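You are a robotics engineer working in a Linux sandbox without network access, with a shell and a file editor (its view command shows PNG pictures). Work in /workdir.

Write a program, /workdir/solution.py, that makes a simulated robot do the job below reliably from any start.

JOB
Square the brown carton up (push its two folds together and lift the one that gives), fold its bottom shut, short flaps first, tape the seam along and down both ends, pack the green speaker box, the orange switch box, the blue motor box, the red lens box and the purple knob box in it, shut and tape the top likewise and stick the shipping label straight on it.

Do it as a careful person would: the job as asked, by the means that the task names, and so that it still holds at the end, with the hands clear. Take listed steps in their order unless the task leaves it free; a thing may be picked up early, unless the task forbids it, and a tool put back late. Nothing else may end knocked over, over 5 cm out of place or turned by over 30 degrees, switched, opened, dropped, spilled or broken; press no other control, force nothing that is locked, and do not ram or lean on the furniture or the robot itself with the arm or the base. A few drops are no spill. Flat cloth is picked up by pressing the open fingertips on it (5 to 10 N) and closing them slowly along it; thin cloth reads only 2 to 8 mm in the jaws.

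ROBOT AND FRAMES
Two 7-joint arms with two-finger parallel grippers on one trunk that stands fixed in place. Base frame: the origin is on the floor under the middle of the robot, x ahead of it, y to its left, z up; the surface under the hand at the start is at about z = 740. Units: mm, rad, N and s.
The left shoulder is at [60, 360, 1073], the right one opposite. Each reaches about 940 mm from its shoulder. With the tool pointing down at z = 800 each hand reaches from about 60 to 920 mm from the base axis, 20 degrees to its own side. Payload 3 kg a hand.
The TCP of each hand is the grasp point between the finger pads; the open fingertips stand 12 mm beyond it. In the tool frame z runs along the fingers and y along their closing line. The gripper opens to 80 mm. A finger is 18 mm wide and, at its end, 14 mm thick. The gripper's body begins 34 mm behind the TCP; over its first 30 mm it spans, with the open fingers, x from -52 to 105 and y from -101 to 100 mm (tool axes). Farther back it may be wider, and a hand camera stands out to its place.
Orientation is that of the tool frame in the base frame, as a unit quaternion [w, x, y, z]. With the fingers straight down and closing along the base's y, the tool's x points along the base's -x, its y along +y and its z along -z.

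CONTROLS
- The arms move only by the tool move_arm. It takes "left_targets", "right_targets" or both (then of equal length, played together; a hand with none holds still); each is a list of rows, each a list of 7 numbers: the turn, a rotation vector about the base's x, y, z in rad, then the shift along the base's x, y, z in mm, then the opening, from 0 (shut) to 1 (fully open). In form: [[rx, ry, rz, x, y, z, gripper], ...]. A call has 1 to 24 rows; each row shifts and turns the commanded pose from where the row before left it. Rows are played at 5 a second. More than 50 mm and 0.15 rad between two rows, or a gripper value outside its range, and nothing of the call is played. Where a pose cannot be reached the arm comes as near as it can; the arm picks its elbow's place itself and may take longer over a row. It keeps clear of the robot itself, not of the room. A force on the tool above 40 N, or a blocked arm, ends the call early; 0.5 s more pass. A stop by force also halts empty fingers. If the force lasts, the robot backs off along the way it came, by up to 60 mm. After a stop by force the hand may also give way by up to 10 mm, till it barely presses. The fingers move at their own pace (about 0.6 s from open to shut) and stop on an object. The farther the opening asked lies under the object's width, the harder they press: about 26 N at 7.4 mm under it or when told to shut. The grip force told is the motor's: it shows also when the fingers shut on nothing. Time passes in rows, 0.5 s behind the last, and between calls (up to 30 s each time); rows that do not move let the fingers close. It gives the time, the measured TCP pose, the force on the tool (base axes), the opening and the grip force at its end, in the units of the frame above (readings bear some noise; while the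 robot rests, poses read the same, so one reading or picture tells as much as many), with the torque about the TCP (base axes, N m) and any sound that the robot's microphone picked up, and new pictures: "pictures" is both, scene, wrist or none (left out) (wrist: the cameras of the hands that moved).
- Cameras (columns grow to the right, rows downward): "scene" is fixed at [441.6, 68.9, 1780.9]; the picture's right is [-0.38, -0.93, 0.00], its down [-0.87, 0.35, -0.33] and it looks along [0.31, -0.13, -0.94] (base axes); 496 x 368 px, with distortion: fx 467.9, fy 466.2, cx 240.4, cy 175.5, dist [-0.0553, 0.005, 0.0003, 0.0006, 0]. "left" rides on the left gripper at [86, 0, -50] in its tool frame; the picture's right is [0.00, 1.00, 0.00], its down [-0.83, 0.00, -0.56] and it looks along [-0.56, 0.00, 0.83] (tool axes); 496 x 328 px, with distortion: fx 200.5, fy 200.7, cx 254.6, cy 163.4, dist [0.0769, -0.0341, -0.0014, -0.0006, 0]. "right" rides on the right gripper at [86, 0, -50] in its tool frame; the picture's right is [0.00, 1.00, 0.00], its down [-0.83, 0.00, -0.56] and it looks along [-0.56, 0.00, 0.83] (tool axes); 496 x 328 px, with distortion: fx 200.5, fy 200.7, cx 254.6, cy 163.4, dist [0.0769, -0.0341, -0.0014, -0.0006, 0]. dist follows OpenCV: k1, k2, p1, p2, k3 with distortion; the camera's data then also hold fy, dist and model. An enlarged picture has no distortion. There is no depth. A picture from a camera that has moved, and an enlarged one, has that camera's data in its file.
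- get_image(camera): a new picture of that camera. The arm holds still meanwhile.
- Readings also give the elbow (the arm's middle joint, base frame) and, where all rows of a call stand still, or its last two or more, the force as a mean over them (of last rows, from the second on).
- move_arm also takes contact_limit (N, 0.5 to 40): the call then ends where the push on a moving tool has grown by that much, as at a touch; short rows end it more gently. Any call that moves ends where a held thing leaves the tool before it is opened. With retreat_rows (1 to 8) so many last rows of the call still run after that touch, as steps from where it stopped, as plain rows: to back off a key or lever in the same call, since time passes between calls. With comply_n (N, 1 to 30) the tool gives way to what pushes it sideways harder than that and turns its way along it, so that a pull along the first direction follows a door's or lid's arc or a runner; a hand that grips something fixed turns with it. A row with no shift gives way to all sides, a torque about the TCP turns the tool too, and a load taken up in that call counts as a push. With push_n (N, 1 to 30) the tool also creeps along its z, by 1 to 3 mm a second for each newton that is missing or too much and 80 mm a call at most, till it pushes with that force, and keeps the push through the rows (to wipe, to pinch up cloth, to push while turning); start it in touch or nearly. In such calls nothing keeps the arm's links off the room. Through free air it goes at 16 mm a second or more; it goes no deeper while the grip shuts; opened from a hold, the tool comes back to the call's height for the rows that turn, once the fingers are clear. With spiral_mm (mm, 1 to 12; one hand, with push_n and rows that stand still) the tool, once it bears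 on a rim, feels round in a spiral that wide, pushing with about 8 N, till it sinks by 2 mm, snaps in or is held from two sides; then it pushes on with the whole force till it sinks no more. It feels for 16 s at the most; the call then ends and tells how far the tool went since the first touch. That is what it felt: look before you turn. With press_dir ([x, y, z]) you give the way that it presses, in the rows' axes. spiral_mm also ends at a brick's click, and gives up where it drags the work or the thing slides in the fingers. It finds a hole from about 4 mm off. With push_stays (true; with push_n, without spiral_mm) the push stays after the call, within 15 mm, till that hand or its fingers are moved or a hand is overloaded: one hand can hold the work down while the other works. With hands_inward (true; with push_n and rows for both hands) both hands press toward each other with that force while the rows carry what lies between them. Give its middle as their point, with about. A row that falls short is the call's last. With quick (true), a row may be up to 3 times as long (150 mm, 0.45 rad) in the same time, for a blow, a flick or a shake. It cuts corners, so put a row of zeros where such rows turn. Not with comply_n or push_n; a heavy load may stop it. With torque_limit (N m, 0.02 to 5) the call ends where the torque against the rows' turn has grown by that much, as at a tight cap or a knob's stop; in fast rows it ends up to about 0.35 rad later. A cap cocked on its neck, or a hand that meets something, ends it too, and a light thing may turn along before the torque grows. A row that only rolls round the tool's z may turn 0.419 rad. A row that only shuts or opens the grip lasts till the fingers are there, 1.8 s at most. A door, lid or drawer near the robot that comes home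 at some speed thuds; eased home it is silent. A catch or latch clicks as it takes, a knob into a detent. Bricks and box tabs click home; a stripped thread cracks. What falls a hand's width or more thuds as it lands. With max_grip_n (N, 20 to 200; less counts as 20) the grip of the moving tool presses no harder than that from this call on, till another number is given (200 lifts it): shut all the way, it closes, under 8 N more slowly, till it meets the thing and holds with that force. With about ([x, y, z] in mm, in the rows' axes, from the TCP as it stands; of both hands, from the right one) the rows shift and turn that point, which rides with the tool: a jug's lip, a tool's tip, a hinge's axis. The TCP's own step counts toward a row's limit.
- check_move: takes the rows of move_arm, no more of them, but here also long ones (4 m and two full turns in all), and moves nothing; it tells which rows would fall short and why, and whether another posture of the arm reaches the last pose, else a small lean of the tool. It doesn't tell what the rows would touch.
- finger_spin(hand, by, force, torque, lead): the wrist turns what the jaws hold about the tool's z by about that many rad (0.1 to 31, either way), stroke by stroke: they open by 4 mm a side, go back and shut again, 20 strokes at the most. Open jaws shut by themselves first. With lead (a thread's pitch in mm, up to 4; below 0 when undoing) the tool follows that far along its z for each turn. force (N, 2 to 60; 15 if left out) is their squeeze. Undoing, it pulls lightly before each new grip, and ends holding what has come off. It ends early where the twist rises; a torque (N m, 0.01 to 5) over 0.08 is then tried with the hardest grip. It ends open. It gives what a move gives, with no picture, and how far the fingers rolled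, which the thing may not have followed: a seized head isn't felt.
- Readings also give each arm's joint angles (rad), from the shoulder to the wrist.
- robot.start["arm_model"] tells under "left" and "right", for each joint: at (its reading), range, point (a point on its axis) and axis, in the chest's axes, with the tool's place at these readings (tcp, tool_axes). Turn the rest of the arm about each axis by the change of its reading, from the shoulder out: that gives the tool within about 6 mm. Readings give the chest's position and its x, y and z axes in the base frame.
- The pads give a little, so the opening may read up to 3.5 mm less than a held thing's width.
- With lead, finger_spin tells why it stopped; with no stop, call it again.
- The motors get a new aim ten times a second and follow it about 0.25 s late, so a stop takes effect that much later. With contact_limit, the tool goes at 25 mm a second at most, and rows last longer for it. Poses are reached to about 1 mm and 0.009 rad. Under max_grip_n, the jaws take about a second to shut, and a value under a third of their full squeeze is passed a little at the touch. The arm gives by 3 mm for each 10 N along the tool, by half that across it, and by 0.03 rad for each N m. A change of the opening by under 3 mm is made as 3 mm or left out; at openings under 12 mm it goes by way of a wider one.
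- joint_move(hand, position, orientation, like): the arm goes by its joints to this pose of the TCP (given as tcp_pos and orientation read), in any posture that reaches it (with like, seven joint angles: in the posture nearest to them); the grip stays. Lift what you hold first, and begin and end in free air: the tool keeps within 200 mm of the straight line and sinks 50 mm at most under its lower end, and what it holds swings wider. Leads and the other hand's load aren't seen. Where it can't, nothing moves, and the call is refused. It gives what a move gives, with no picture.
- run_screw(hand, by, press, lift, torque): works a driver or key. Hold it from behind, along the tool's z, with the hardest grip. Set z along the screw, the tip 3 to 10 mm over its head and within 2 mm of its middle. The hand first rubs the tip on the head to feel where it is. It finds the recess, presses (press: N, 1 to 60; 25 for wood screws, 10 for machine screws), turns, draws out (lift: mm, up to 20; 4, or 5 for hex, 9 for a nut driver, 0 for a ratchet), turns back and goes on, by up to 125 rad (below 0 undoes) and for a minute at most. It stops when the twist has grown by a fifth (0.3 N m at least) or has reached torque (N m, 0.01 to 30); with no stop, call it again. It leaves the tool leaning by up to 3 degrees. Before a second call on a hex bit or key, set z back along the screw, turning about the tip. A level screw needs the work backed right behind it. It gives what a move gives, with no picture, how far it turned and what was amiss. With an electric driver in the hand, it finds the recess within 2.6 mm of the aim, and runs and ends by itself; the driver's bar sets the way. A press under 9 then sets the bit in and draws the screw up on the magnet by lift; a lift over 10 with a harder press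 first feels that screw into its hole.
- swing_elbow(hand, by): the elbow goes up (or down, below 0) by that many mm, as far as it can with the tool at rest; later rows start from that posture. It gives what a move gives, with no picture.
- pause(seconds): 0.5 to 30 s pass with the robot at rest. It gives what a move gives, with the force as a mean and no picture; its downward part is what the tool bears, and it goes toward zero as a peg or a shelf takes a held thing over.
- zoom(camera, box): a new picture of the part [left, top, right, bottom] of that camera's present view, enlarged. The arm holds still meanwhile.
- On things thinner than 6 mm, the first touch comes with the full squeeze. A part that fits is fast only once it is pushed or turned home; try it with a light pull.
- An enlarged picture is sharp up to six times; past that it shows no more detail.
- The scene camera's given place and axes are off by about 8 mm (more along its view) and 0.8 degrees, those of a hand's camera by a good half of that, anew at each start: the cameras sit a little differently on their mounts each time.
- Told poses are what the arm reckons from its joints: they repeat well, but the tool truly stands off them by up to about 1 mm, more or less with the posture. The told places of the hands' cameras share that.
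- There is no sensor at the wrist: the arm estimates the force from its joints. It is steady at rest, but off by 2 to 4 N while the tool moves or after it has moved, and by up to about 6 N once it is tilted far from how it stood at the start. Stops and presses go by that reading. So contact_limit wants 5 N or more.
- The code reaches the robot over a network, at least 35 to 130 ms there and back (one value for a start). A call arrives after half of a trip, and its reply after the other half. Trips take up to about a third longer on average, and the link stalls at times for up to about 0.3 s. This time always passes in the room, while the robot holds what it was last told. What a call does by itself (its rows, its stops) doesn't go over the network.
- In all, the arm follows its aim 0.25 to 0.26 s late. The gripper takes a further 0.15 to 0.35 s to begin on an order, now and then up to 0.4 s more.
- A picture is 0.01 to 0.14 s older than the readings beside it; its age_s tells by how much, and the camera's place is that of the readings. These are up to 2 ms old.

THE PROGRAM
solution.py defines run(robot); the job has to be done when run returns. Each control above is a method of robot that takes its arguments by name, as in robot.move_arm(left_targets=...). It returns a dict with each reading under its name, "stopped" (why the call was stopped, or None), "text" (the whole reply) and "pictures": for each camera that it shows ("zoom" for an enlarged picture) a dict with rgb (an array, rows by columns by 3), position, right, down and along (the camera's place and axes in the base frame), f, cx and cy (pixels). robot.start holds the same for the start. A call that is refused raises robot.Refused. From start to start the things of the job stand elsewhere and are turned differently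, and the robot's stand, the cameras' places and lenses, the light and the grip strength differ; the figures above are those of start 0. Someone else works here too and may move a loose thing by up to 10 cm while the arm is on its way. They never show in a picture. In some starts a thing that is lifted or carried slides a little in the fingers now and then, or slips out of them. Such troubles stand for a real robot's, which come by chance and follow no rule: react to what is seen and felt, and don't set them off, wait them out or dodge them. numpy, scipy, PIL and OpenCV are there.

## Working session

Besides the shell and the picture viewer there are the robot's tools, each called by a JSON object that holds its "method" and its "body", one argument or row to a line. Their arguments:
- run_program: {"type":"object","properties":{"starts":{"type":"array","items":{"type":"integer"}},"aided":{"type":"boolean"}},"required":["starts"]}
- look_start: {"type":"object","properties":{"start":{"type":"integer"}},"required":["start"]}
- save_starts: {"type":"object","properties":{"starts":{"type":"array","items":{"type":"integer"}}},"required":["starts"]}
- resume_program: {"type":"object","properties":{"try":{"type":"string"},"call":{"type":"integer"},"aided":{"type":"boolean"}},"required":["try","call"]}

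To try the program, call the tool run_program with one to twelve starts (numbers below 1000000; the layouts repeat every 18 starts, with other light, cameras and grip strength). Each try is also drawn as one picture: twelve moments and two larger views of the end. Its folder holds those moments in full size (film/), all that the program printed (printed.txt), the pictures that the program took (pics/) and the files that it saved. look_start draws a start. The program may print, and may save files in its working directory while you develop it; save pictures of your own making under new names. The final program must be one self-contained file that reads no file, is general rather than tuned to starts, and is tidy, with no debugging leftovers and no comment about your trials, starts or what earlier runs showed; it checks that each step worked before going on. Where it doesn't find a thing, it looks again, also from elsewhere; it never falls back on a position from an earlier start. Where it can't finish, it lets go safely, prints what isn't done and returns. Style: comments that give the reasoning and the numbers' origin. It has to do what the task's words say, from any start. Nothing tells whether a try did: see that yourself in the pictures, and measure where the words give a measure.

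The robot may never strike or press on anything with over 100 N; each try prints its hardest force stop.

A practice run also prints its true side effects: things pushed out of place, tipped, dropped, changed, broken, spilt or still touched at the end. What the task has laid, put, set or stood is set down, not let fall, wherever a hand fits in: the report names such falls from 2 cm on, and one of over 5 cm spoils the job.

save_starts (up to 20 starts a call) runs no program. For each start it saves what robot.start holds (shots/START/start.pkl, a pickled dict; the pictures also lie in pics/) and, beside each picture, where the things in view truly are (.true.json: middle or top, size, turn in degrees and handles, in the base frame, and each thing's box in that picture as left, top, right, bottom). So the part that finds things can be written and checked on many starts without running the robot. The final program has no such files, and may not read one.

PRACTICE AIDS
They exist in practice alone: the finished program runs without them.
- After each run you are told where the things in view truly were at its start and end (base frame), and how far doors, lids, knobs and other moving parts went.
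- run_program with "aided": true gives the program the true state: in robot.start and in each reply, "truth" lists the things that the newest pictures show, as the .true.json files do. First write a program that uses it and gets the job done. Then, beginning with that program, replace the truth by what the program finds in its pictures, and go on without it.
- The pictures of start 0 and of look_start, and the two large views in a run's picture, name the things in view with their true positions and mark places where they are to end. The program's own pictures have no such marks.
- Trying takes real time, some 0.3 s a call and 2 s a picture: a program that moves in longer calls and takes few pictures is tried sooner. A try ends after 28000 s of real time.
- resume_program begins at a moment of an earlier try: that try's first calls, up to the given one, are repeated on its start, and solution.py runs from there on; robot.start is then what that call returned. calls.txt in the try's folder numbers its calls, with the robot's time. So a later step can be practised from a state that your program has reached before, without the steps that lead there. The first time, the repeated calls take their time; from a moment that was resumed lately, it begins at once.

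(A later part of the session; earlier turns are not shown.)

{"method": "resume_program", "body": {
  "try": "087_start6021",
  "call": 414
}}

```text
start 6021: the program ran to its end; ended at 859 s after 47 calls; force stops 0; side effects: none; picture: runs/088_start6021/film.png
truly, at the start (base frame, mm): brown carton middle [682.0, -68.0, 742.0], turned -77.0 degrees; green speaker box middle [624.0, 160.0, 757.0], turned 40.0 degrees; brown carton inside top [639.0, -77.0, 818.0], turned -77.0 degrees; orange switch box middle [859.0, 228.0, 757.0], turned 3.0 degrees; blue motor box middle [717.0, 139.0, 757.0], turned -88.0 degrees; red lens box middle [755.0, 339.0, 757.0], turned -88.0 degrees; purple knob box middle [834.0, 114.0, 757.0], turned 76.0 degrees; shipping label middle [947.0, -366.0, 815.0], turned -105.0 degrees; brown carton back bottom flap middle [628.0, -233.0, 751.0], turned to 0.0 degrees (shut 90.0, open 0.0); brown carton back wall middle [715.0, -214.0, 751.0], turned to 178.0 degrees (shut 90.0, open 0.0); brown carton front bottom flap middle [596.0, -87.0, 742.0], turned to 0.0 degrees (shut 90.0, open 0.0); brown carton left bottom flap middle [592.0, -52.0, 748.0], turned to 0.0 degrees (shut 90.0, open 0.0); brown carton left wall middle [675.0, -33.0, 748.0], turned to 2.0 degrees (shut 90.0, open 0.0); brown carton back top flap middle [802.0, -194.0, 751.0], turned to 0.0 degrees (shut 90.0, open 0.0); brown carton front top flap middle [769.0, -48.0, 742.0], turned to 0.0 degrees (shut 90.0, open 0.0); brown carton left top flap middle [757.0, -15.0, 748.0], turned to 0.0 degrees (shut 90.0, open 0.0)
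truly, at the end (base frame, mm): brown carton middle [723.0, 26.0, 866.0], turned 112.0 degrees; green speaker box middle [625.0, 378.0, 757.0], turned 25.0 degrees; brown carton inside top [652.0, -3.0, 911.0], turned 112.0 degrees; orange switch box middle [859.0, 228.0, 757.0], turned 3.0 degrees; blue motor box middle [724.0, 367.0, 757.0], turned -155.0 degrees; red lens box middle [814.0, 378.0, 757.0], turned -155.0 degrees; purple knob box middle [764.0, 287.0, 757.0], turned 24.0 degrees; shipping label middle [947.0, -366.0, 815.0], turned -105.0 degrees; brown carton right bottom flap middle [623.0, 67.0, 913.0], turned to 90.8 degrees (shut 90.0, open 0.0); brown carton right wall middle [610.0, 103.0, 866.0], turned to 88.3 degrees (shut 90.0, open 0.0); brown carton left wall middle [693.0, -105.0, 866.0], turned to 88.3 degrees (shut 90.0, open 0.0); brown carton left bottom flap middle [680.0, -69.0, 913.0], turned to 89.9 degrees (shut 90.0, open 0.0); brown carton front bottom flap middle [688.0, 12.0, 917.0], turned to 90.2 degrees (shut 90.0, open 0.0); red tape gun middle [721.0, -503.0, 769.0], turned 11.0 degrees; brown carton back bottom flap middle [615.0, -13.0, 917.0], turned to 90.2 degrees (shut 90.0, open 0.0); brown carton right top flap middle [610.0, 103.0, 782.0], turned to 0.0 degrees (shut 90.0, open 0.0)
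truly, parts that move: brown carton back bottom flap turns from 90 (shut) to 0 (open) degrees: 0 at the start, -2.2 to 90.3 on the way, 90.2 at the end; brown carton back wall turns from 90 (shut) to 0 (open) degrees: 178 at the start, 45 to 178 on the way, 91.7 at the end; brown carton front bottom flap turns from 90 (shut) to 0 (open) degrees: 0 at the start, 0 to 90.3 on the way, 90.2 at the end; brown carton left bottom flap turns from 90 (shut) to 0 (open) degrees: 0 at the start, 0 to 147 on the way, 89.9 at the end; brown carton left wall turns from 90 (shut) to 0 (open) degrees: 2 at the start, 2 to 135 on the way, 88.3 at the end; brown carton back top flap turns from 90 (shut) to 0 (open) degrees: 0 at the start, -0.1 to 2.2 on the way, 0 at the end; brown carton front top flap turns from 90 (shut) to 0 (open) degrees: 0 at the start, 0 to 2.6 on the way, 0.8 at the end; brown carton left top flap turns from 90 (shut) to 0 (open) degrees: 0 at the start, 0 to 14.9 on the way, 14.9 at the end
width 26.1 [ 792.3 -268.4  996.9] {'left': 0.75, 'right': 0.0}
STOP (stopped in row 4 (right hand): the force on the tool changed by as much as was asked; the commanded pose now lies on the row's line, as far alo
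back None [ 635.  -538.    10.4]
```

```bash
cd /workdir; cut -c1-250 runs/088_start6021/log.txt; ls runs/088_start6021/pics | head -30
```

```text
width 26.1 [ 792.3 -268.4  996.9] {'left': 0.75, 'right': 0.0}
   ! 3 stopped in row 4 (right hand): the force on the tool changed by as much as was asked; the commanded pose now l []
      left [620.5  73.1 933.6] F [0.9 0.  2.3] T [-0.1  0.1 -0.1] q 0.15 0.33 0.31 2.13 1.66 0.41 0.95
      right [ 741.6 -324.9  960.9] F [-1.1 -2.2 -1.6] T [-0.2  0.2 -0. ] q 0.76 0.74 -1.01 2.05 2.24 1.41 -1.25
STOP a move was cut short (stopped in row 4 (right hand): the force on the tool changed by as much as was asked; the commanded pose now lies on the row's line, as far along as the tool got)
   ! 6 stopped in row 2 (right hand): the force on the tool changed by as much as was asked; the commanded pose now l []
      left [602.9 106.7 974.7] F [ 2.6 -1.3  0.5] T [-0.1  0.3 -0.2] q 0.11 0.17 0.29 2.25 1.56 0.48 1.05
      right [ 742.  -325.1  952.2] F [-1.6 -1.4 -2.3] T [-0.3 -0.  -0.2] q 0.74 0.74 -0.99 2.04 2.24 1.42 -1.25
24 fallen L [ 1.6  0.4 -0.4] R [-1.2 -2.   0.8]  3 [ 713.9 -295.3  906.7  121.2   48.    88.8] 0.67 None
32 fallen gun gripped L [ 0.8 -0.3 -0.2] R [-1.5 -1.6  1.5]  21.9
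38 retaken L [1.4 0.5 0.4] R [-1.4 -0.5  0.4] 
47 fallen L [ 1.7 -0.9  0.7] R [-0.7 -0.5  0.9]  3 [ 634.8 -537.5  767.6   11.    -0.7    3.2] 0.91 None
back None [ 635.  -538.    10.4]
461_right.json
461_right.png
462_right.json
462_right.png
465_scene.json
465_scene.png
477_scene.json
477_scene.png
481_right.json
481_right.png
483_right.json
483_right.png
485_right.json
485_right.png
505_right.json
505_right.png
507_right.json
507_right.png
509_right.json
509_right.png
```

View /workdir/runs/088_start6021/film.png

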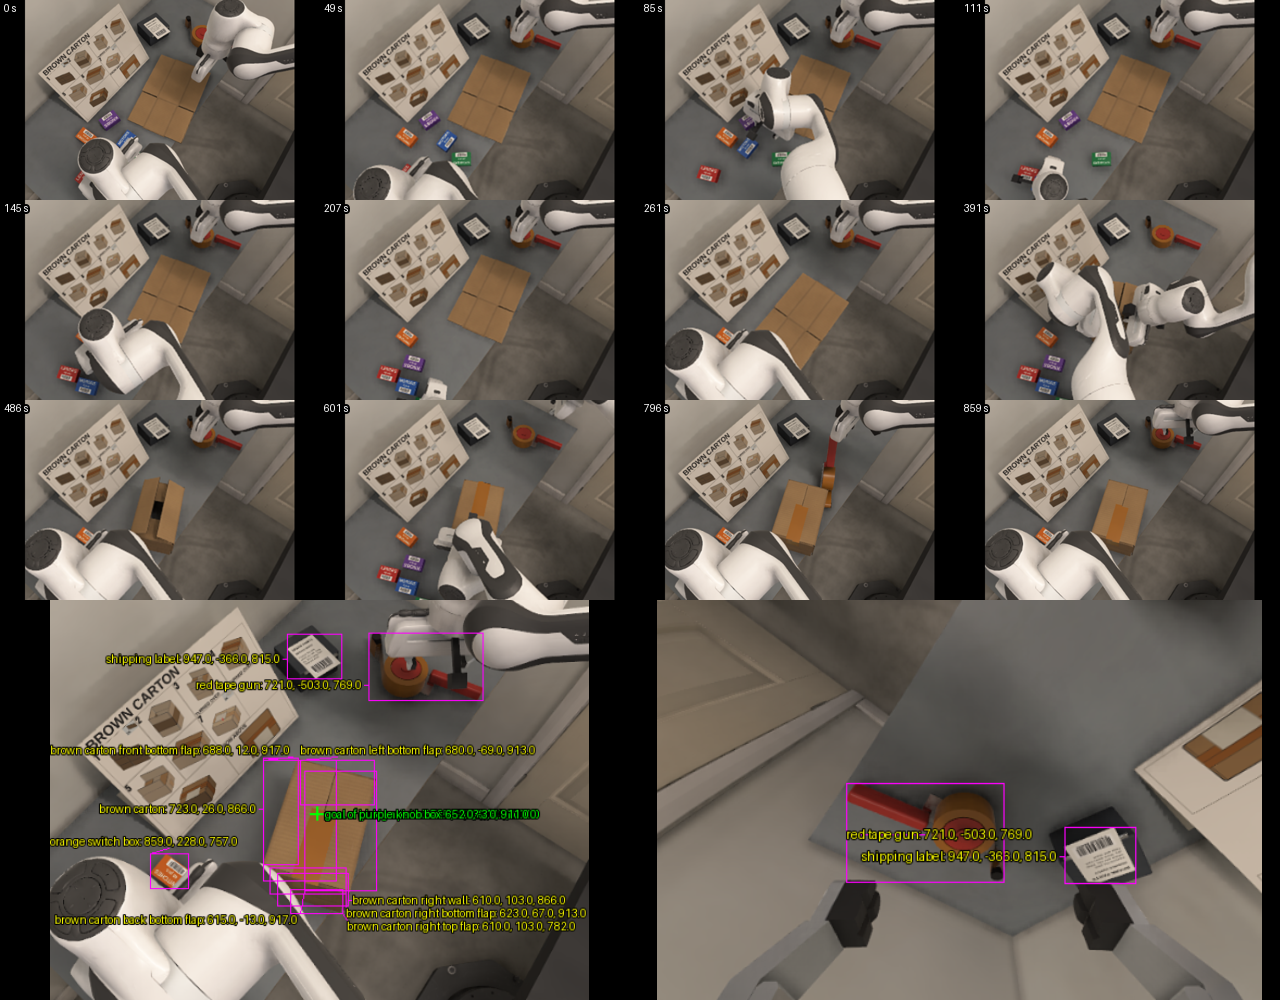

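```bash
cd /workdir; python3 dev/final.py; a=$(grep -n "^# -----.*" solution.py | cut -d: -f1 | tr '\n' ' '); grep -n "^# -----" solution.py; sed -n 255,530p solution.py
```

```text
undefined: []
unused: ['_', 'run']
2026 lines; longest 125 ; over 130: 0
words: ['start', 'runs', 'tries', 'run']
32:# ---------------------------------------------------------------- geometry
107:# ---------------------------------------------------------------- the arms
256:# ---------------------------------------------------------------- seeing
528:# ---------------------------------------------------------------- the carton: its shape, and finding it
613:# ---------------------------------------------------------------- the carton: handling it
887:# ---------------------------------------------------------------- the tape gun
1058:# ---------------------------------------------------------------- a tape gun that has fallen
1215:# ---------------------------------------------------------------- the boxes
1479:# ---------------------------------------------------------------- the label
1572:# ---------------------------------------------------------------- the job

# ---------------------------------------------------------------- seeing

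CAMERA, CAMERA_LEAN = vec(86, 0, -50), 34.2   # a hand camera's place on the tool, and its lean toward the fingers


def looking(target, bearing, tilt, distance):
    """The waypoint from which a hand's camera faces a bearing and sees a point, tilt degrees off plumb."""
    sight = heading(bearing) * sind(tilt) - EZ * cosd(tilt)
    return placed(target - sight * distance, upright(-heading(bearing), CAMERA_LEAN - tilt), CAMERA, 1.0)


class View:
    """One picture of a hand's camera, freed of distortion."""

    def __init__(self, hand, picture):
        self.hand = hand
        self.lens = np.array([[picture["f"], 0, picture["cx"]], [0, picture["fy"], picture["cy"]], [0, 0, 1]])
        self.rgb = cv2.undistort(np.asarray(picture["rgb"]), self.lens, vec(*picture["dist"]))
        self.told = vec(*picture["position"]), np.column_stack([picture[k] for k in ("right", "down", "along")])
        self.place, self.axes = self.told
        # Known pixels: inside the picture and clear of the open fingers in its lowest third.
        self.known = cv2.erode(self.rgb.any(axis=2).astype(np.uint8), np.ones((5, 5)), borderValue=0) > 0
        for side in (1, -1):
            finger = vec((68, 64), (112, 64), (215, 175), (110, 175), (68, 110)) * (side, 1) + self.lens[:2, 2]
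            self.known &= cv2.fillPoly(np.zeros(self.known.shape), [finger.astype(np.int32)], 1) == 0

    def mount(self, error):
        """Allow for how the camera sits on its mount: a shift and a turn, in its own axes."""
        place, axes = self.told
        self.place, self.axes = place + axes @ error[:3], axes @ Rotation.from_rotvec(error[3:]).as_matrix()
        return self

    def balance(self, gains):
        self.rgb = np.clip(self.rgb * gains, 0, 255).astype(np.uint8)
        return self

    def project(self, points):
        seen = (points - self.place) @ self.axes @ self.lens.T
        return seen[..., :2] / np.maximum(seen[..., 2:], 1)

    def rays(self, pixels):
        return np.c_[pixels, np.ones(len(pixels))] @ np.linalg.inv(self.lens).T @ self.axes.T

    def on_level(self, pixels, z):
        """Where the pixels' rays come down to a height."""
        rays = self.rays(pixels)
        return self.place + rays * (z - self.place[2]) / np.minimum(rays[:, 2:], -0.05)


def white_balance(views):
    """The gains for red, green and blue that make the table a plain mid grey in one camera's views.
    Of what lies in the table's plane, the bluer half is bare table and the rest mostly card."""
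    table, seen = block(range(580, 841, 8), range(-650, 421, 8), (TABLE,)), []
    for view in views:
        pixels = view.project(table)
        pixels = pixels[sample(np.pad(view.known, 1) * 1.0, pixels + 1) > 0.99].astype(int)
        seen.append(cv2.blur(view.rgb, (5, 5))[pixels[:, 1], pixels[:, 0]] + 0.5)
    seen = np.vstack(seen)
    warmth = seen[:, 0] / seen[:, 2]
    seen = seen[warmth < np.median(warmth)]
    return 95 / np.median(seen[:, 1]) / np.median(seen / seen[:, 1:2], axis=0)


def calibrate(views):
    """How both cameras sit on their mounts. Two rays to one spot of the room must meet."""
    sift, spots = cv2.SIFT_create(contrastThreshold=0.02), []
    for view in views:
        keys, looks = sift.detectAndCompute(cv2.cvtColor(view.rgb, cv2.COLOR_RGB2GRAY), view.known.astype(np.uint8))
        spots.append((vec(*[key.pt for key in keys]), looks))
    pairs = []
    for i, j in itertools.combinations(range(len(views)), 2):
        same = np.array([(a.queryIdx, a.trainIdx) for a, b in cv2.BFMatcher().knnMatch(spots[i][1], spots[j][1], k=2)
                         if a.distance < 0.75 * b.distance])
        if len(same) > 5:
            pairs.append((views[i], views[j], spots[i][0][same[:, 0]], spots[j][0][same[:, 1]]))
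    # The mounts are good to about 3 mm and 0.3 degrees on each axis: that is the unit of the unknowns.
    spread = np.repeat([3, np.radians(0.3)], 3)

    def misses(errors):
        for view in views:
            view.mount(errors.reshape(2, 6)[HANDS.index(view.hand)] * spread)
        pixels = []
        for one, other, here, there in pairs:
            a, b, base = one.rays(here), other.rays(there), unit(other.place - one.place)
            slope = np.hypot(np.linalg.norm(np.cross(base, a), axis=1), np.linalg.norm(np.cross(base, b), axis=1))
            pixels.append(np.cross(a, b) @ base / slope * one.lens[0, 0])
        return np.concatenate(pixels)

    # False pairs miss by many pixels; they lose their weight as the scale shrinks.
    errors = np.zeros(12)
    for scale in (2, 1, 0.4):
        weights = 1 / (1 + (misses(errors) / scale) ** 2)
        errors = least_squares(lambda e: np.r_[misses(e) * weights / scale / 2, e], errors).x
    misses(errors)
    return dict(zip(HANDS, errors.reshape(2, 6) * spread))


# Hue (degrees, from and to) and saturation (percent, from and to) of each colour after the white balance.
# Orange and brown share their hues; the card is the duller one.
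COLOURS = {"green": (95, 165, 30, 100), "orange": (12, 26, 58, 100), "blue": (205, 242, 38, 100),
           "red": (-18, 11, 42, 100), "purple": (252, 305, 28, 100), "brown": (20, 42, 32, 100)}


def coloured(view, colour):
    hue, saturation, value = np.moveaxis(cv2.cvtColor(cv2.GaussianBlur(view.rgb, (3, 3), 0.7).astype(np.float32),
                                                      cv2.COLOR_RGB2HSV), 2, 0)
    first, last, least, most = COLOURS[colour]
    return ((hue - first) % 360 < last - first) & (least < saturation * 100) & (saturation * 100 <= most) & (value > 22)


def blobs(mask, smallest=25):
    """The outer contours of the mask's patches of at least so many pixels."""
    closed = cv2.morphologyEx(mask.astype(np.uint8), cv2.MORPH_CLOSE, np.ones((3, 3)))
    found = cv2.findContours(closed, cv2.RETR_EXTERNAL, cv2.CHAIN_APPROX_NONE)[0]
    return [blob for blob in found if cv2.contourArea(blob) >= smallest]


def filled(view, shapes):
    mask = np.zeros(view.known.shape, np.uint8)
    for shape in shapes:
        cv2.fillPoly(mask, [shape], 1)
    return mask


def silhouette(view, corners):
    return filled(view, [cv2.convexHull(view.project(corners).astype(np.int32))]) & view.known


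def in_sight(view, corners):
    """How much of a convex thing is inside the picture and clear of the fingers."""
    area = cv2.contourArea(cv2.convexHull(view.project(corners).astype(np.float32)))
    return min(1.0, np.sum(silhouette(view, corners)) / area)


def share_of(mask, view, corners):
    """How much of a convex thing's silhouette the mask covers."""
    inside = silhouette(view, corners)
    return np.sum(inside & mask) / (np.sum(inside) + 1)


def depth_map(mask):
    """For each pixel, how far inside the mask it lies; below zero outside."""
    inside, outside = (cv2.distanceTransform(m, cv2.DIST_L2, cv2.DIST_MASK_PRECISE) for m in (mask, 1 - mask))
    return np.clip(inside.astype(float) - outside + 0.5 - mask, -60, 60)


def sample(image, pixels):
    return map_coordinates(image, [pixels[..., 1], pixels[..., 0]], order=1, mode="nearest")


def outline(view, parts):
    """Points on the outline of a thing made of convex parts, as weights on the parts' corners."""
    pixels = view.project(np.vstack(parts))
    corner, weights, hulls, first = np.eye(len(pixels)), [], [], 0
    for part in parts:
        hull = first + cv2.convexHull(pixels[first:first + len(part)].astype(np.float32), returnPoints=False)[:, 0]
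        hulls.append(np.round(pixels[hull]).astype(np.int32))
        for a, b in zip(hull, np.roll(hull, 1)):
            count = int(min(np.linalg.norm(pixels[a] - pixels[b]), 400) / 3) + 1
            weights += [corner[a] * t + corner[b] * (1 - t) for t in (np.arange(count) + 0.5) / count]
        first += len(part)
    weights = np.array(weights)
    at, whole = view.project(weights @ np.vstack(parts)), filled(view, blobs(filled(view, hulls)))
    return weights[(sample(depth_map(whole), at) < 1.6) & (sample(view.known * 1.0, at) > 0.99)]


def fit(views, masks, shape, guess, scales=(6, 2, 1)):
    """Lay the outline of shape(numbers) on the edge of the masks.
    Gives the numbers, and the share of the outline that lies within 2 pixels of an edge."""
    maps, numbers = [depth_map(mask) for mask in masks], np.r_[guess, 0.0]
    for scale in scales:
        outlines = [outline(view, shape(numbers[:-1])) for view in views]
        if sum(map(len, outlines)) < 15:
            return guess, 0.0

        def misses(values):
            # The last number takes up the blur, which makes a mask a little too fat or too thin.
            corners = np.vstack(shape(values[:-1]))
            off = [sample(depths, view.project(weights @ corners)) - np.tanh(values[-1])
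                   for view, depths, weights in zip(views, maps, outlines)]
            return np.concatenate(off + [(values - np.r_[guess, 0]) * 0.01])

        found = least_squares(misses, numbers, loss="cauchy", f_scale=scale, max_nfev=25)
        numbers = found.x
    return numbers[:-1], float(np.mean(abs(found.fun[:-len(numbers)]) < 2))


def block(xs, ys, zs):
    """Every point with one of the xs, one of the ys and one of the zs: from two of each, a block's corners."""
    return vec(*itertools.product(xs, ys, zs))


def posed(parts, x, y, yaw):
    return [part @ turn(EZ, yaw).T + (x, y, 0) for part in parts]


def best_fit(views, masks, shape, guesses, enough=0.85):
    """The best fit from several first guesses, which are tried until one is good enough."""
    best = None, 0.0
    for guess in guesses:
        best = best_of([best, fit(views, masks, shape, vec(*guess))])
        if best[1] > enough:
            break
    return best


def best_of(fits):
    """Of several (numbers, share), the one with the greatest share."""
    return max(fits, key=lambda found: found[1], default=(None, 0.0))


def middle_of(view, blob, z):
    moments = cv2.moments(blob)
    return view.on_level(vec((moments["m10"], moments["m01"])) / moments["m00"], z)[0]


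class Eyes:
    """Takes pictures with the hands' cameras."""

    def __init__(self, arms):
        self.arms = arms
        self.errors = {hand: np.zeros(6) for hand in HANDS}
        self.gains = {hand: np.ones(3) for hand in HANDS}

    def view(self, hand):
        picture = self.arms.call("get_image", camera=hand)["pictures"][hand]
        return View(hand, picture).mount(self.errors[hand]).balance(self.gains[hand])

    def survey(self):
        """Look over the whole table with both hands, and calibrate their cameras on the way."""
        def pose(hand, x, y, z, bearing, tilt, distance):
            return looking(vec(x, y * SIDE[hand], z), bearing * SIDE[hand], tilt, distance)

        # Five views for each hand fan out from its own side, over the back of the table, to its middle.
        # They overlap widely, which the calibration needs.
        stops = ((800, 330, 740, 35, 35, 430), (760, 260, 740, 0, 30, 480), (900, 150, 800, 0, 55, 400),
                 (820, 60, 740, -40, 35, 430), (760, 40, 740, -80, 30, 400))
        for hand in reversed(HANDS):
            self.arms.posture(hand, *pose(hand, *stops[0])[:2], (0.15, 0.25, 0.05, 1.8, 0, 1.05, 0.8))
        views = []
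        for stop in stops:
            self.arms.move(**both(pose, stop))
            views += [self.view(hand) for hand in HANDS]
        self.errors = calibrate(views)
        self.gains = {hand: white_balance([view for view in views if view.hand == hand]) for hand in HANDS}
        return [view.balance(self.gains[view.hand]) for view in views]

    def overview(self, point, bearing, tilt):
        """Raise the hands and look at a point from its left and its right."""
        self.arms.home(*HANDS)
        self.arms.move(**{hand: [looking(point, -bearing * SIDE[hand], tilt, 400)] for hand in HANDS}, may_stop=True)
        return [self.view(hand) for hand in HANDS]

    def search(self, hand, finder, near, name, good=0.8):
        """Look toward a place, from one side after another, until the finder is sure.
        Every view is well off plumb: from straight above, the lamps' glare washes out colours."""
        best = None, 0.0
        for twist, tilt, distance in ((0, 36, 330), (-35, 36, 330), (30, 45, 360), (-10, 30, 520)):
            bearing = bearing_of(near - SHOULDER[hand]) + twist * SIDE[hand]
            self.arms.rise(hand, 960, 1.0)
            self.arms.posture(hand, *looking(near, bearing, tilt, distance)[:2], HOME_JOINTS, may_stop=True)
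            view = self.view(hand)
            best = best_of([best, finder(view)])
            if best[1] > good:
                break
            if best[1] > 0.3:
                near = level(best[0], near[2])
        if best[1] < 0.5:
            raise Trouble("the %s is not to be seen" % name)
        return best[0], view


# ---------------------------------------------------------------- the carton: its shape, and finding it

# The carton's measures. Its hinges lie on the inner faces; heights count from the walls' middle.
```

```bash
cd /workdir; sed -n 526,885p solution.py
```

```text
# ---------------------------------------------------------------- the carton: its shape, and finding it

# The carton's measures. Its hinges lie on the inner faces; heights count from the walls' middle.
HALF_LONG, HALF_WIDE, BOARD = 110.0, 75.0, 3.5
OUTER_LENGTH, OUTER_WIDTH = vec(-1, 1) * (HALF_LONG + BOARD), vec(-1, 1) * (HALF_WIDE + BOARD)
SHORT_HINGE, LONG_HINGE, FLAP = 46.0, 50.5, 76.0
SHUT_END, OPEN_END = LONG_HINGE + BOARD, LONG_HINGE + FLAP   # how far an end reaches, flaps shut and flaps straight
# The seam points 115 degrees to the left during the work: with the seam square to the robot,
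# the right wrist would pass through its straight posture as it tapes.
SEAM = 115.0
STANDING, SHUT = (0, 0, 0, 0), (90, 90, 90, 90)   # flap angles: left, right, far, near


class Carton:
    """The standing carton's own frame: along the seam to the left, across it to the far side, and up."""

    def __init__(self, centre, seam, foot, flaps=SHUT):
        self.centre, self.seam, self.foot, self.flaps = level(centre), seam, foot, flaps
        self.along, self.far = heading(seam), heading(seam - 90)

    def at(self, along, far, up):
        """foot is how far the lower end stands out from the walls' middle."""
        return self.centre + self.along * along + self.far * far + EZ * (TABLE + self.foot + up)

    def short_flap(self, hand):
        """Hinge and outward direction of the upper short flap on that hand's side."""
        return self.at(HALF_LONG * SIDE[hand], 0, SHORT_HINGE), self.along * SIDE[hand]

    def long_flap(self, hand):
        """The same for the long flap that the hand works: the far one is the left hand's."""
        return self.at(0, HALF_WIDE * SIDE[hand], LONG_HINGE), self.far * SIDE[hand]

    def parts(self):
        """The corners of the body and of each upper flap."""
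        body = vec(*[self.at(*corner) for corner in block(OUTER_LENGTH, OUTER_WIDTH, (-self.foot, LONG_HINGE))])
        hinges = [self.short_flap(hand) + (HALF_WIDE,) for hand in HANDS]
        hinges += [self.long_flap(hand) + (HALF_LONG,) for hand in HANDS]
        return [body] + [vec(*[on_flap(hinge, out, angle, radius, off) + np.cross(EZ, out) * side
                               for radius, off, side in block((0, FLAP), (0, BOARD), (3 - half, half - 3))])
                         for (hinge, out, half), angle in zip(hinges, self.flaps)]


def on_flap(hinge, out, angle, radius, off):
    """A point that far from the hinge and off the inner face of a flap. Angle 0 stands, 90 is shut."""
    return hinge + (EZ * cosd(angle) - out * sind(angle)) * radius + (out * cosd(angle) + EZ * sind(angle)) * off


def find_card(views, shape, guess):
    """Fit a shape of the carton (x, y, turn, ...) to the brown in the views, also if it was moved."""
    def on_table(point):
        return 450 < point[0] < 1000 and abs(point[1]) < 450

    guesses, masks, middle = [guess], [], np.vstack(shape(guess)).mean(axis=0)
    for view in views:
        large = [blob for blob in blobs(coloured(view, "brown"), 1500) if on_table(middle_of(view, blob, middle[2]))]
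        masks.append(filled(view, large))
        if large:
            shift = middle_of(view, max(large, key=cv2.contourArea), middle[2]) - middle
            guesses += [np.r_[guess[:3] + vec(*shift[:2], twist), guess[3:]] for twist in (0, 25, -25)]
    found, share = best_fit(views, masks, shape, guesses, 0.7)
    return (found, share) if share and on_table(found) else (guess, 0.0)


def flat_shape(numbers):
    """The flat carton about the middle of the long wall that lies on the table; its x points to the right.
    Its folds lie a long and a short wall apart, at x = -110 and 260, and its upper layer gapes by 2 degrees."""
    return posed([block((-107, 107), (-OPEN_END, OPEN_END), (TABLE, TABLE + 4)),
                  block((-107, 257), (5 - OPEN_END, OPEN_END - 5), (TABLE + 4, TABLE + 7)),
                  block((43, 257), (-OPEN_END, OPEN_END), (TABLE + 9, TABLE + 12.5))], *numbers)


def lying_shape(far_end):
    """The carton on a long wall, an open end toward the robot; the last number is its lean to the left."""
    def shape(numbers):
        tube = block((-OPEN_END + 2, far_end), OUTER_LENGTH, OUTER_WIDTH)
        tube = tube @ vec(EX, EY, EY * sind(numbers[3]) + EZ * cosd(numbers[3]))
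        return posed([tube + EZ * (TABLE - tube[:, 2].min())], *numbers[:3])
    return shape


def standing_shape(foot):
    """The standing carton: x, y, the seam's bearing and the angles of the four upper flaps."""
    return lambda numbers: Carton(numbers, numbers[2], foot, np.clip(numbers[3:], -110, 95)).parts()


# ---------------------------------------------------------------- the carton: handling it

FLAT_PLACE = vec(665, 55, -90)   # x, y and turn at which both arms have room to square the carton up


def slide_flat(arms, flat):
    """Press on the flat carton's walls with both hands and slide it to its place.
    Each hand bears on it 40 mm from a fold with 10 to 20 N; the pads grip card better than the table does."""
    def pose(hand, part, up):
        x, y, yaw = flat + (FLAT_PLACE - flat) * part
        point = vec(x, y, TABLE + 2 * BOARD + up) + heading(yaw) * (75 - 145 * SIDE[hand])
        return placed(point, upright(heading(yaw - 90), -14), vec(5, 0, 12), 0)

    arms.move(**both(pose, (0, 140), (0, 15)))
    arms.move(**both(pose, (0, -3)), step=6)
    arms.move(**both(pose, *[(part, -3) for part in np.linspace(0, 1, 18)]), step=15)
    arms.move(**both(pose, (1, 15), (1, 140)))


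def square_up(arms, flat):
    """Push the two folds together, lift the right one and bend the walls on past square.
    The right fold swings about the far edge of the wall on the table, with the short wall as its radius.
    The fingers touch the folds only: pressed anywhere else, the walls stay shut. Angles are the short wall's."""
    right = heading(flat[2])
    ahead = np.cross(EZ, right)
    down = upright(-ahead)

    def at(u, up):
        return level(flat, TABLE + up) + right * u

    def stopper(inward, up=1.8, swing=0, lean=2):
        # The corner of the shut left fingertips, on the left fold.
        axes = turn(ahead, -lean) @ turn(EZ, -swing) @ down
        return placed(at(inward - HALF_LONG, up) + ahead * 9, axes, vec(-9, -14, 12), 0)

    def lifter(angle, shift=0, less=0, squeeze=0):
        # The edge of the shut right fingertips, on the arc of the fold that rises.
        fold = (2 * HALF_WIDE - less) * vec(cosd(angle), sind(angle))
        fold -= unit(fold + (2 * HALF_LONG, 0)) * squeeze
        return placed(at(HALF_LONG + shift + fold[0], 4.5 + fold[1]), turn(ahead, 10) @ down, vec(0, 14, 12), 0)

    def press(*stops):
        # Each hand is aimed squeeze mm into the card: 2 N for each.
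        arms.move(left=[stopper(squeeze, swing=swing, lean=2 * (swing == 0)) for _, squeeze, swing in stops],
                  right=[lifter(angle, squeeze=squeeze) for angle, squeeze, _ in stops])

    arms.move(left=[stopper(-20, 100), stopper(-8, 7), stopper(-2)],
              right=[(lifter(2, 30)[0] + EZ * 90, lifter(2)[1], 0), lifter(4, 8), lifter(2, 2)])
    press((2, 7, 0), (2, 7, 0))
    press(*[(angle, 9, 0) for angle in (3, 4, 6, 8, 11, 14, 17, 20, 24)])
    press((24, 3.5, 0), (24, 3.5, 0))
    # The left hand's body would meet the rising wall: it turns its narrow side to it, later leans away.
    press(*[(24, 3.5, swing) for swing in np.linspace(7.5, 90, 12)])
    press(*[(angle, 3, 90) for angle in range(28, 49, 4)])

    def raised(hand, angle, more=0):
        # The hands near each other as the carton opens, so it slides 140 mm to the right, where the right arm has room.
        shift = np.interp(angle, (48, 52, 72), (0, 50, 140))
        if hand == "right":
            return lifter(angle, shift, np.interp(angle, (48, 70), (3, 1)) + more)
        lean = max(0, angle - 49)
        up = max(2.3 + 20 * sind(lean), 106 * sind(lean) - 61 * cosd(lean) + 5)   # the camera clears the table
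        inward = shift + 220 - np.sqrt(220 ** 2 - up ** 2) + np.interp(angle, (48, 90), (2.5, -1.5))
        return stopper(inward, up, 90, lean)

    arms.move(**both(raised, *[(angle,) for angle in (49, 50, 51, *range(52, 85, 4))]), step=15)
    arms.move(**both(raised, (88, 2), (92, 2), (95, 2), (95, 4), (95, 4)), step=15)
    # The left hand eases off first: let go at once, the walls would spring back and shoot the carton away.
    point = arms.aim["left"][0]
    arms.one("left", *[(point - right * away + EZ * up, None)
                       for away, up in ((4, -2), (8, -3), (8, -3), (15, 5), (60, 70), (120, 220))])
    # The creases spring back by about 48 degrees, so the walls go on to 135 and stay there while the creases set.
    arms.one("right", *[raised("right", angle, 3) for angle in np.linspace(98, 135, 12)])
    arms.rest(20)
    arms.one("right", *[raised("right", angle, 1 if angle > 100 else -1) for angle in np.linspace(132, 75, 18)])
    arms.shift("right", right * 30 + EZ * 150)


def pinch_card(arms):
    """Shut the left jaws on one layer of card."""
    arms.set_grip("left", 0)
    if not 1.5 < arms.width("left") < 2 * BOARD:
        raise Trouble("the fingers missed the flap")


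def stand_up(arms, lying, foot, spot):
    """Pinch the upper flap of the lying carton 13 mm from its tip, swing it upright and set it on the spot.
    The carton's lowest edge stays 20 mm over the table on the way."""
    middle, yaw = level(lying), lying[2]
    pinch = vec(-(OPEN_END - 13), HALF_WIDE * sind(lying[3]), HALF_WIDE + BOARD / 2)

    def pose(angle, lift, grip, back=0):
        frame = turn(EZ, yaw + (SEAM - 90 - yaw) * angle / 90) @ turn(EY, angle)
        height = foot * sind(angle) + (HALF_WIDE + BOARD) * cosd(angle) + lift
        centre = middle + (spot - middle) * angle / 90 + EZ * (TABLE + height)
        return centre + frame @ (pinch - EX * back), tool(frame[:, 0], frame[:, 1]), grip

    point, axes, _ = pose(0, 0, 0.5, 50)
    arms.one("left", (point + EZ * 130, turn(axes[:, 0], 45) @ axes, 0.5), (point, axes), pose(0, 0, 0.5))
    pinch_card(arms)
    arms.one("left", pose(0, 10, 0), *[pose(angle, 20, 0) for angle in range(6, 91, 6)])
    arms.one("left", pose(90, 0, 0), step=5)
    arms.set_grip("left", 0.3)
    arms.one("left", pose(90, 90, 0.3))


def carry_by_flap(arms, carton, spot):
    """Take the open carton by its upright far flap and set it on the spot."""
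    def pose(part, lift, grip):
        moved = Carton(carton.centre + (spot - carton.centre) * part, carton.seam + (SEAM - carton.seam) * part, carton.foot)
        return moved.at(0, HALF_WIDE + BOARD / 2, OPEN_END - 13 + lift), upright(moved.along), grip

    arms.one("left", pose(0, 100, 0.6), pose(0, 0, 0.6))
    pinch_card(arms)
    arms.one("left", pose(0, 10, 0), pose(1, 10, 0), pose(1, 0, 0), step=10, swing=0.06)
    arms.set_grip("left", 0.3)
    arms.one("left", pose(1, 90, 0.3))


def turn_carton(arms, carton, first, last, spot):
    """Take the shut carton between the open fingertips of both hands, turn it and bring it to the spot.
    first and last are the bearings of the line between the hands.
    The fingertips press 20 mm under the top, where the shut flaps stiffen the walls."""
    half = HALF_LONG if abs(wrap(first - carton.seam, 180)) < 45 else HALF_WIDE

    def pose(hand, part, gap, height):
        out = heading(first + (last - first) * part) * SIDE[hand]
        point = carton.at(0, 0, SHUT_END + height) + (spot - carton.centre) * part + out * (half + BOARD + gap)
        return placed(point, upright(out, -6), vec(-9, 0, 8), 0.9)

    arms.move(**both(pose, (0, 30, 60), (0, 30, -20)))
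    arms.move(**both(pose, (0, -2, -20)), step=8)
    arms.move(**both(pose, *[(part, -2, -20) for part in np.linspace(0, 1, int(abs(last - first) / 6) + 3)]), step=15)
    arms.move(**both(pose, (1, 10, -20)), step=6)
    arms.move(**both(pose, (1, 30, 60)))
    return Carton(spot, carton.seam + last - first, carton.foot, carton.flaps)


def tip_over(arms, carton):
    """Lay the carton, which stands on its top flaps with the seam across, on its far side.
    Both hands clamp its end walls with some 12 N, which friction needs to hold it at one point a side,
    and roll it, lifted by 20 mm so that the flaps' tips do not scrape. A touch on the table ends the roll."""
    def pose(hand, angle, gap):
        out, ahead = carton.along * SIDE[hand], turn(carton.along, angle) @ carton.far
        height = OPEN_END * cosd(angle) + (HALF_WIDE + BOARD) * sind(angle) + 20 * min(1, 5 * sind(2 * angle))
        middle = carton.centre + carton.far * angle / 3 + EZ * (TABLE + height)
        point = middle + out * (HALF_LONG + BOARD + gap) - ahead * (HALF_WIDE - 18)
        return placed(point, tool(ahead * cosd(6) - out * sind(6), out), vec(-9, 0, 8), 0.75)

    def above(hand, pitch, far, up):
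        axes = tool(turn(carton.along, pitch) @ carton.far, carton.along * SIDE[hand])
        return carton.at(175 * SIDE[hand], far, up), axes, 0.75

    def aside(hand, away, up):
        return arms.aim[hand][0] + carton.along * away * SIDE[hand] + EZ * up, None

    arms.move(**both(above, (90, -50, 135), (45, -70, 95), (0, -80, 35)))
    arms.move(**both(pose, (0, 30)))
    arms.move(**both(pose, (0, -6)), step=8)
    arms.move(**both(pose, *[(angle, -6) for angle in (3, *range(6, 85, 6), 87, 90)]), contact_limit=15, may_stop=True)
    arms.move(**both(aside, (16, 0)), step=6)
    arms.move(**both(aside, (20, 100)))


def spread_flaps(arms, carton):
    """Bend the top flaps out, opposite ones together so that the light carton stays.
    A crease keeps about 0.6 of its fold, so they come to rest 55 to 65 degrees out, clear of the packing hand."""
    def pose(hand, pair, angle, up=0, inside=False):
        hinge, out = carton.long_flap(hand) if pair else carton.short_flap(hand)
        pitch = np.interp(angle, (-90, 0), (10, -10) if hand == "left" else (-15, -20)) * pair
        # The fingers go in clear of the flap's tip, which may lean inward; at the long flaps the hands have little room.
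        lean = np.clip(carton.flaps[2 * pair + HANDS.index(hand)] - 3, 0, 10 if pair else 25)
        gap = inside * ((6 if pair else 10) + FLAP * sind(lean))
        return placed(on_flap(hinge, out, angle, 56, -6) + EZ * up - out * gap, upright(out, pitch), vec(5, 0, 8), 0)

    for pair, most in ((0, -108), (1, -95)):
        arms.move(**both(pose, (pair, 0, 60, True), (pair, 0, 0, True),
                         *[(pair, angle) for angle in np.linspace(0, most, 12)]))
        arms.rest(4)
        arms.move(**both(pose, *[(pair, angle) for angle in np.linspace(most, -35, 8)], (pair, -35, 70)))


def pull_aside(arms, carton, way):
    """Hook the right fingertips behind the open carton's right end, 14 mm under its rim, and pull."""
    hinge, out = carton.short_flap("right")

    def pose(gap, up):
        return placed(hinge - out * gap + EZ * up, upright(out, 15), vec(9, 0, 8), 0)

    arms.one("right", pose(12, 110), pose(12, 20))
    arms.one("right", pose(12, -14), pose(0, -14), step=8, contact_limit=15)
    arms.shift("right", way, step=8)
    arms.shift("right", -out * 8, step=8)
    arms.shift("right", EZ * 150)


def rising(angle):
    """The way (angle, up, away) of a fingertip that raises a flap from its angle to upright."""
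    first = min(angle - 6, -12)
    return [(first, 90, 16), (first, 0, 16), *[(angle,) for angle in np.arange(first, -3, 10)]]


def fold_short_flaps(arms, carton, deepest):
    """Fold both short flaps in past shut and let the creases set. The inner finger of each open hand does it,
    as the two hands' bodies are too wide to meet over the carton."""
    def pose(hand, angle, up=0, away=0):
        hinge, out = carton.short_flap(hand)
        if angle < 0:
            point = on_flap(hinge, out, angle, FLAP, 0) + out * 2 - EZ * 17
        else:
            point = on_flap(hinge, out, angle, max(44, 58 - angle / 2), 2) - EZ * 14 * min(0, cosd(angle))
        return placed(point + EZ * up + out * away, upright(carton.far * SIDE[hand], 10), vec(0, 54, 12), 1.0)

    arms.move(**both(pose, *rising(min(carton.flaps[:2])), *[(angle,) for angle in np.linspace(0, deepest, 12)]))
    arms.rest(12)
    arms.move(**both(pose, (110,), (90,), (70,), (50,), (50, 70)))


def fold_long_flaps(arms, carton, empty):
    """Fold the long flaps over the short ones. The left hand's flap leads, so that their tips do not meet.
    The empty carton would slide from a push on one side: its flaps go in together. The full one stays, but its
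    boxes kept the short flaps from going deep: they stand so high that the right hand has to hold them down first."""
    def hold_shorts(up):
        return placed(carton.at(0, -42, SHORT_HINGE + up), upright(-carton.far, -4), vec(0, 0, 12), 1.0)

    def pose(hand, angle, up=0, away=0):
        hinge, out = carton.long_flap(hand)
        if angle < 0:
            point = on_flap(hinge, out, angle, FLAP, 0) + out * 6 - EZ * 15
        else:
            point = on_flap(hinge, out, angle, max(52, 60 - angle / 3), 6)
        pitch = np.interp(angle, (-70, 0, 64), (8, -5, -35) if hand == "left" else (0, -5, -35))
        aside = 65 if hand == "left" and not empty else 35
        return placed(point + EZ * up + out * away + carton.along * aside, upright(out, pitch), vec(-5, 0, 8), 0)

    far, near = rising(carton.flaps[2]), rising(carton.flaps[3])
    if empty:
        arms.move(**both(pose, *rising(min(carton.flaps[2:]))))
        lead = np.interp(range(0, 73, 9), (0, 36, 72), (0, 36, 80))
    else:
        arms.move(left=[pose("left", *far[0])], right=[hold_shorts(95)])
        arms.one("right", hold_shorts(45), hold_shorts(-2), step=12)
        arms.one("left", *[pose("left", *stop) for stop in far[1:]], *[pose("left", angle) for angle in range(0, 65, 8)])
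        arms.one("right", hold_shorts(95), *[pose("right", *stop) for stop in near])
        lead = np.interp(range(0, 73, 9), (54, 72), (64, 80))
    arms.move(left=[pose("left", angle) for angle in lead], right=[pose("right", angle) for angle in range(0, 73, 9)])
    arms.move(left=[pose("left", 84)], right=[pose("right", 86)], step=3)
    arms.rest(10)
    arms.move(**both(pose, (70,), (50,), (30,), (30, 60, 20)))


def on_seam(carton, up):
    """The left fingertips on both long flaps at the seam's left end, with the hand out of the gun's way."""
    axes = tool(-carton.along * cosd(40) - EZ * sind(40), EZ)
    return placed(carton.at(85, 0, SHUT_END + up), axes, vec(-9, 0, 10), 0.75)


def hold_seam(arms, carton):
    """Untaped, the long flaps spring up to about 48 degrees; the half open jaws press both of them down.
    They press with 9 N or more, so that the carton does not slide from the gun's push on its end."""
    arms.home("left")
    arms.one("left", on_seam(carton, 160), on_seam(carton, 60))
    free = arms.force("left")[2]
    for up in (-3, -5, -7):
        arms.one("left", on_seam(carton, up), step=8)
        if arms.force("left")[2] - free > 9:
            break


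def release_seam(arms, carton):
    arms.one("left", on_seam(carton, 20), step=6)
    arms.one("left", on_seam(carton, 150))
```

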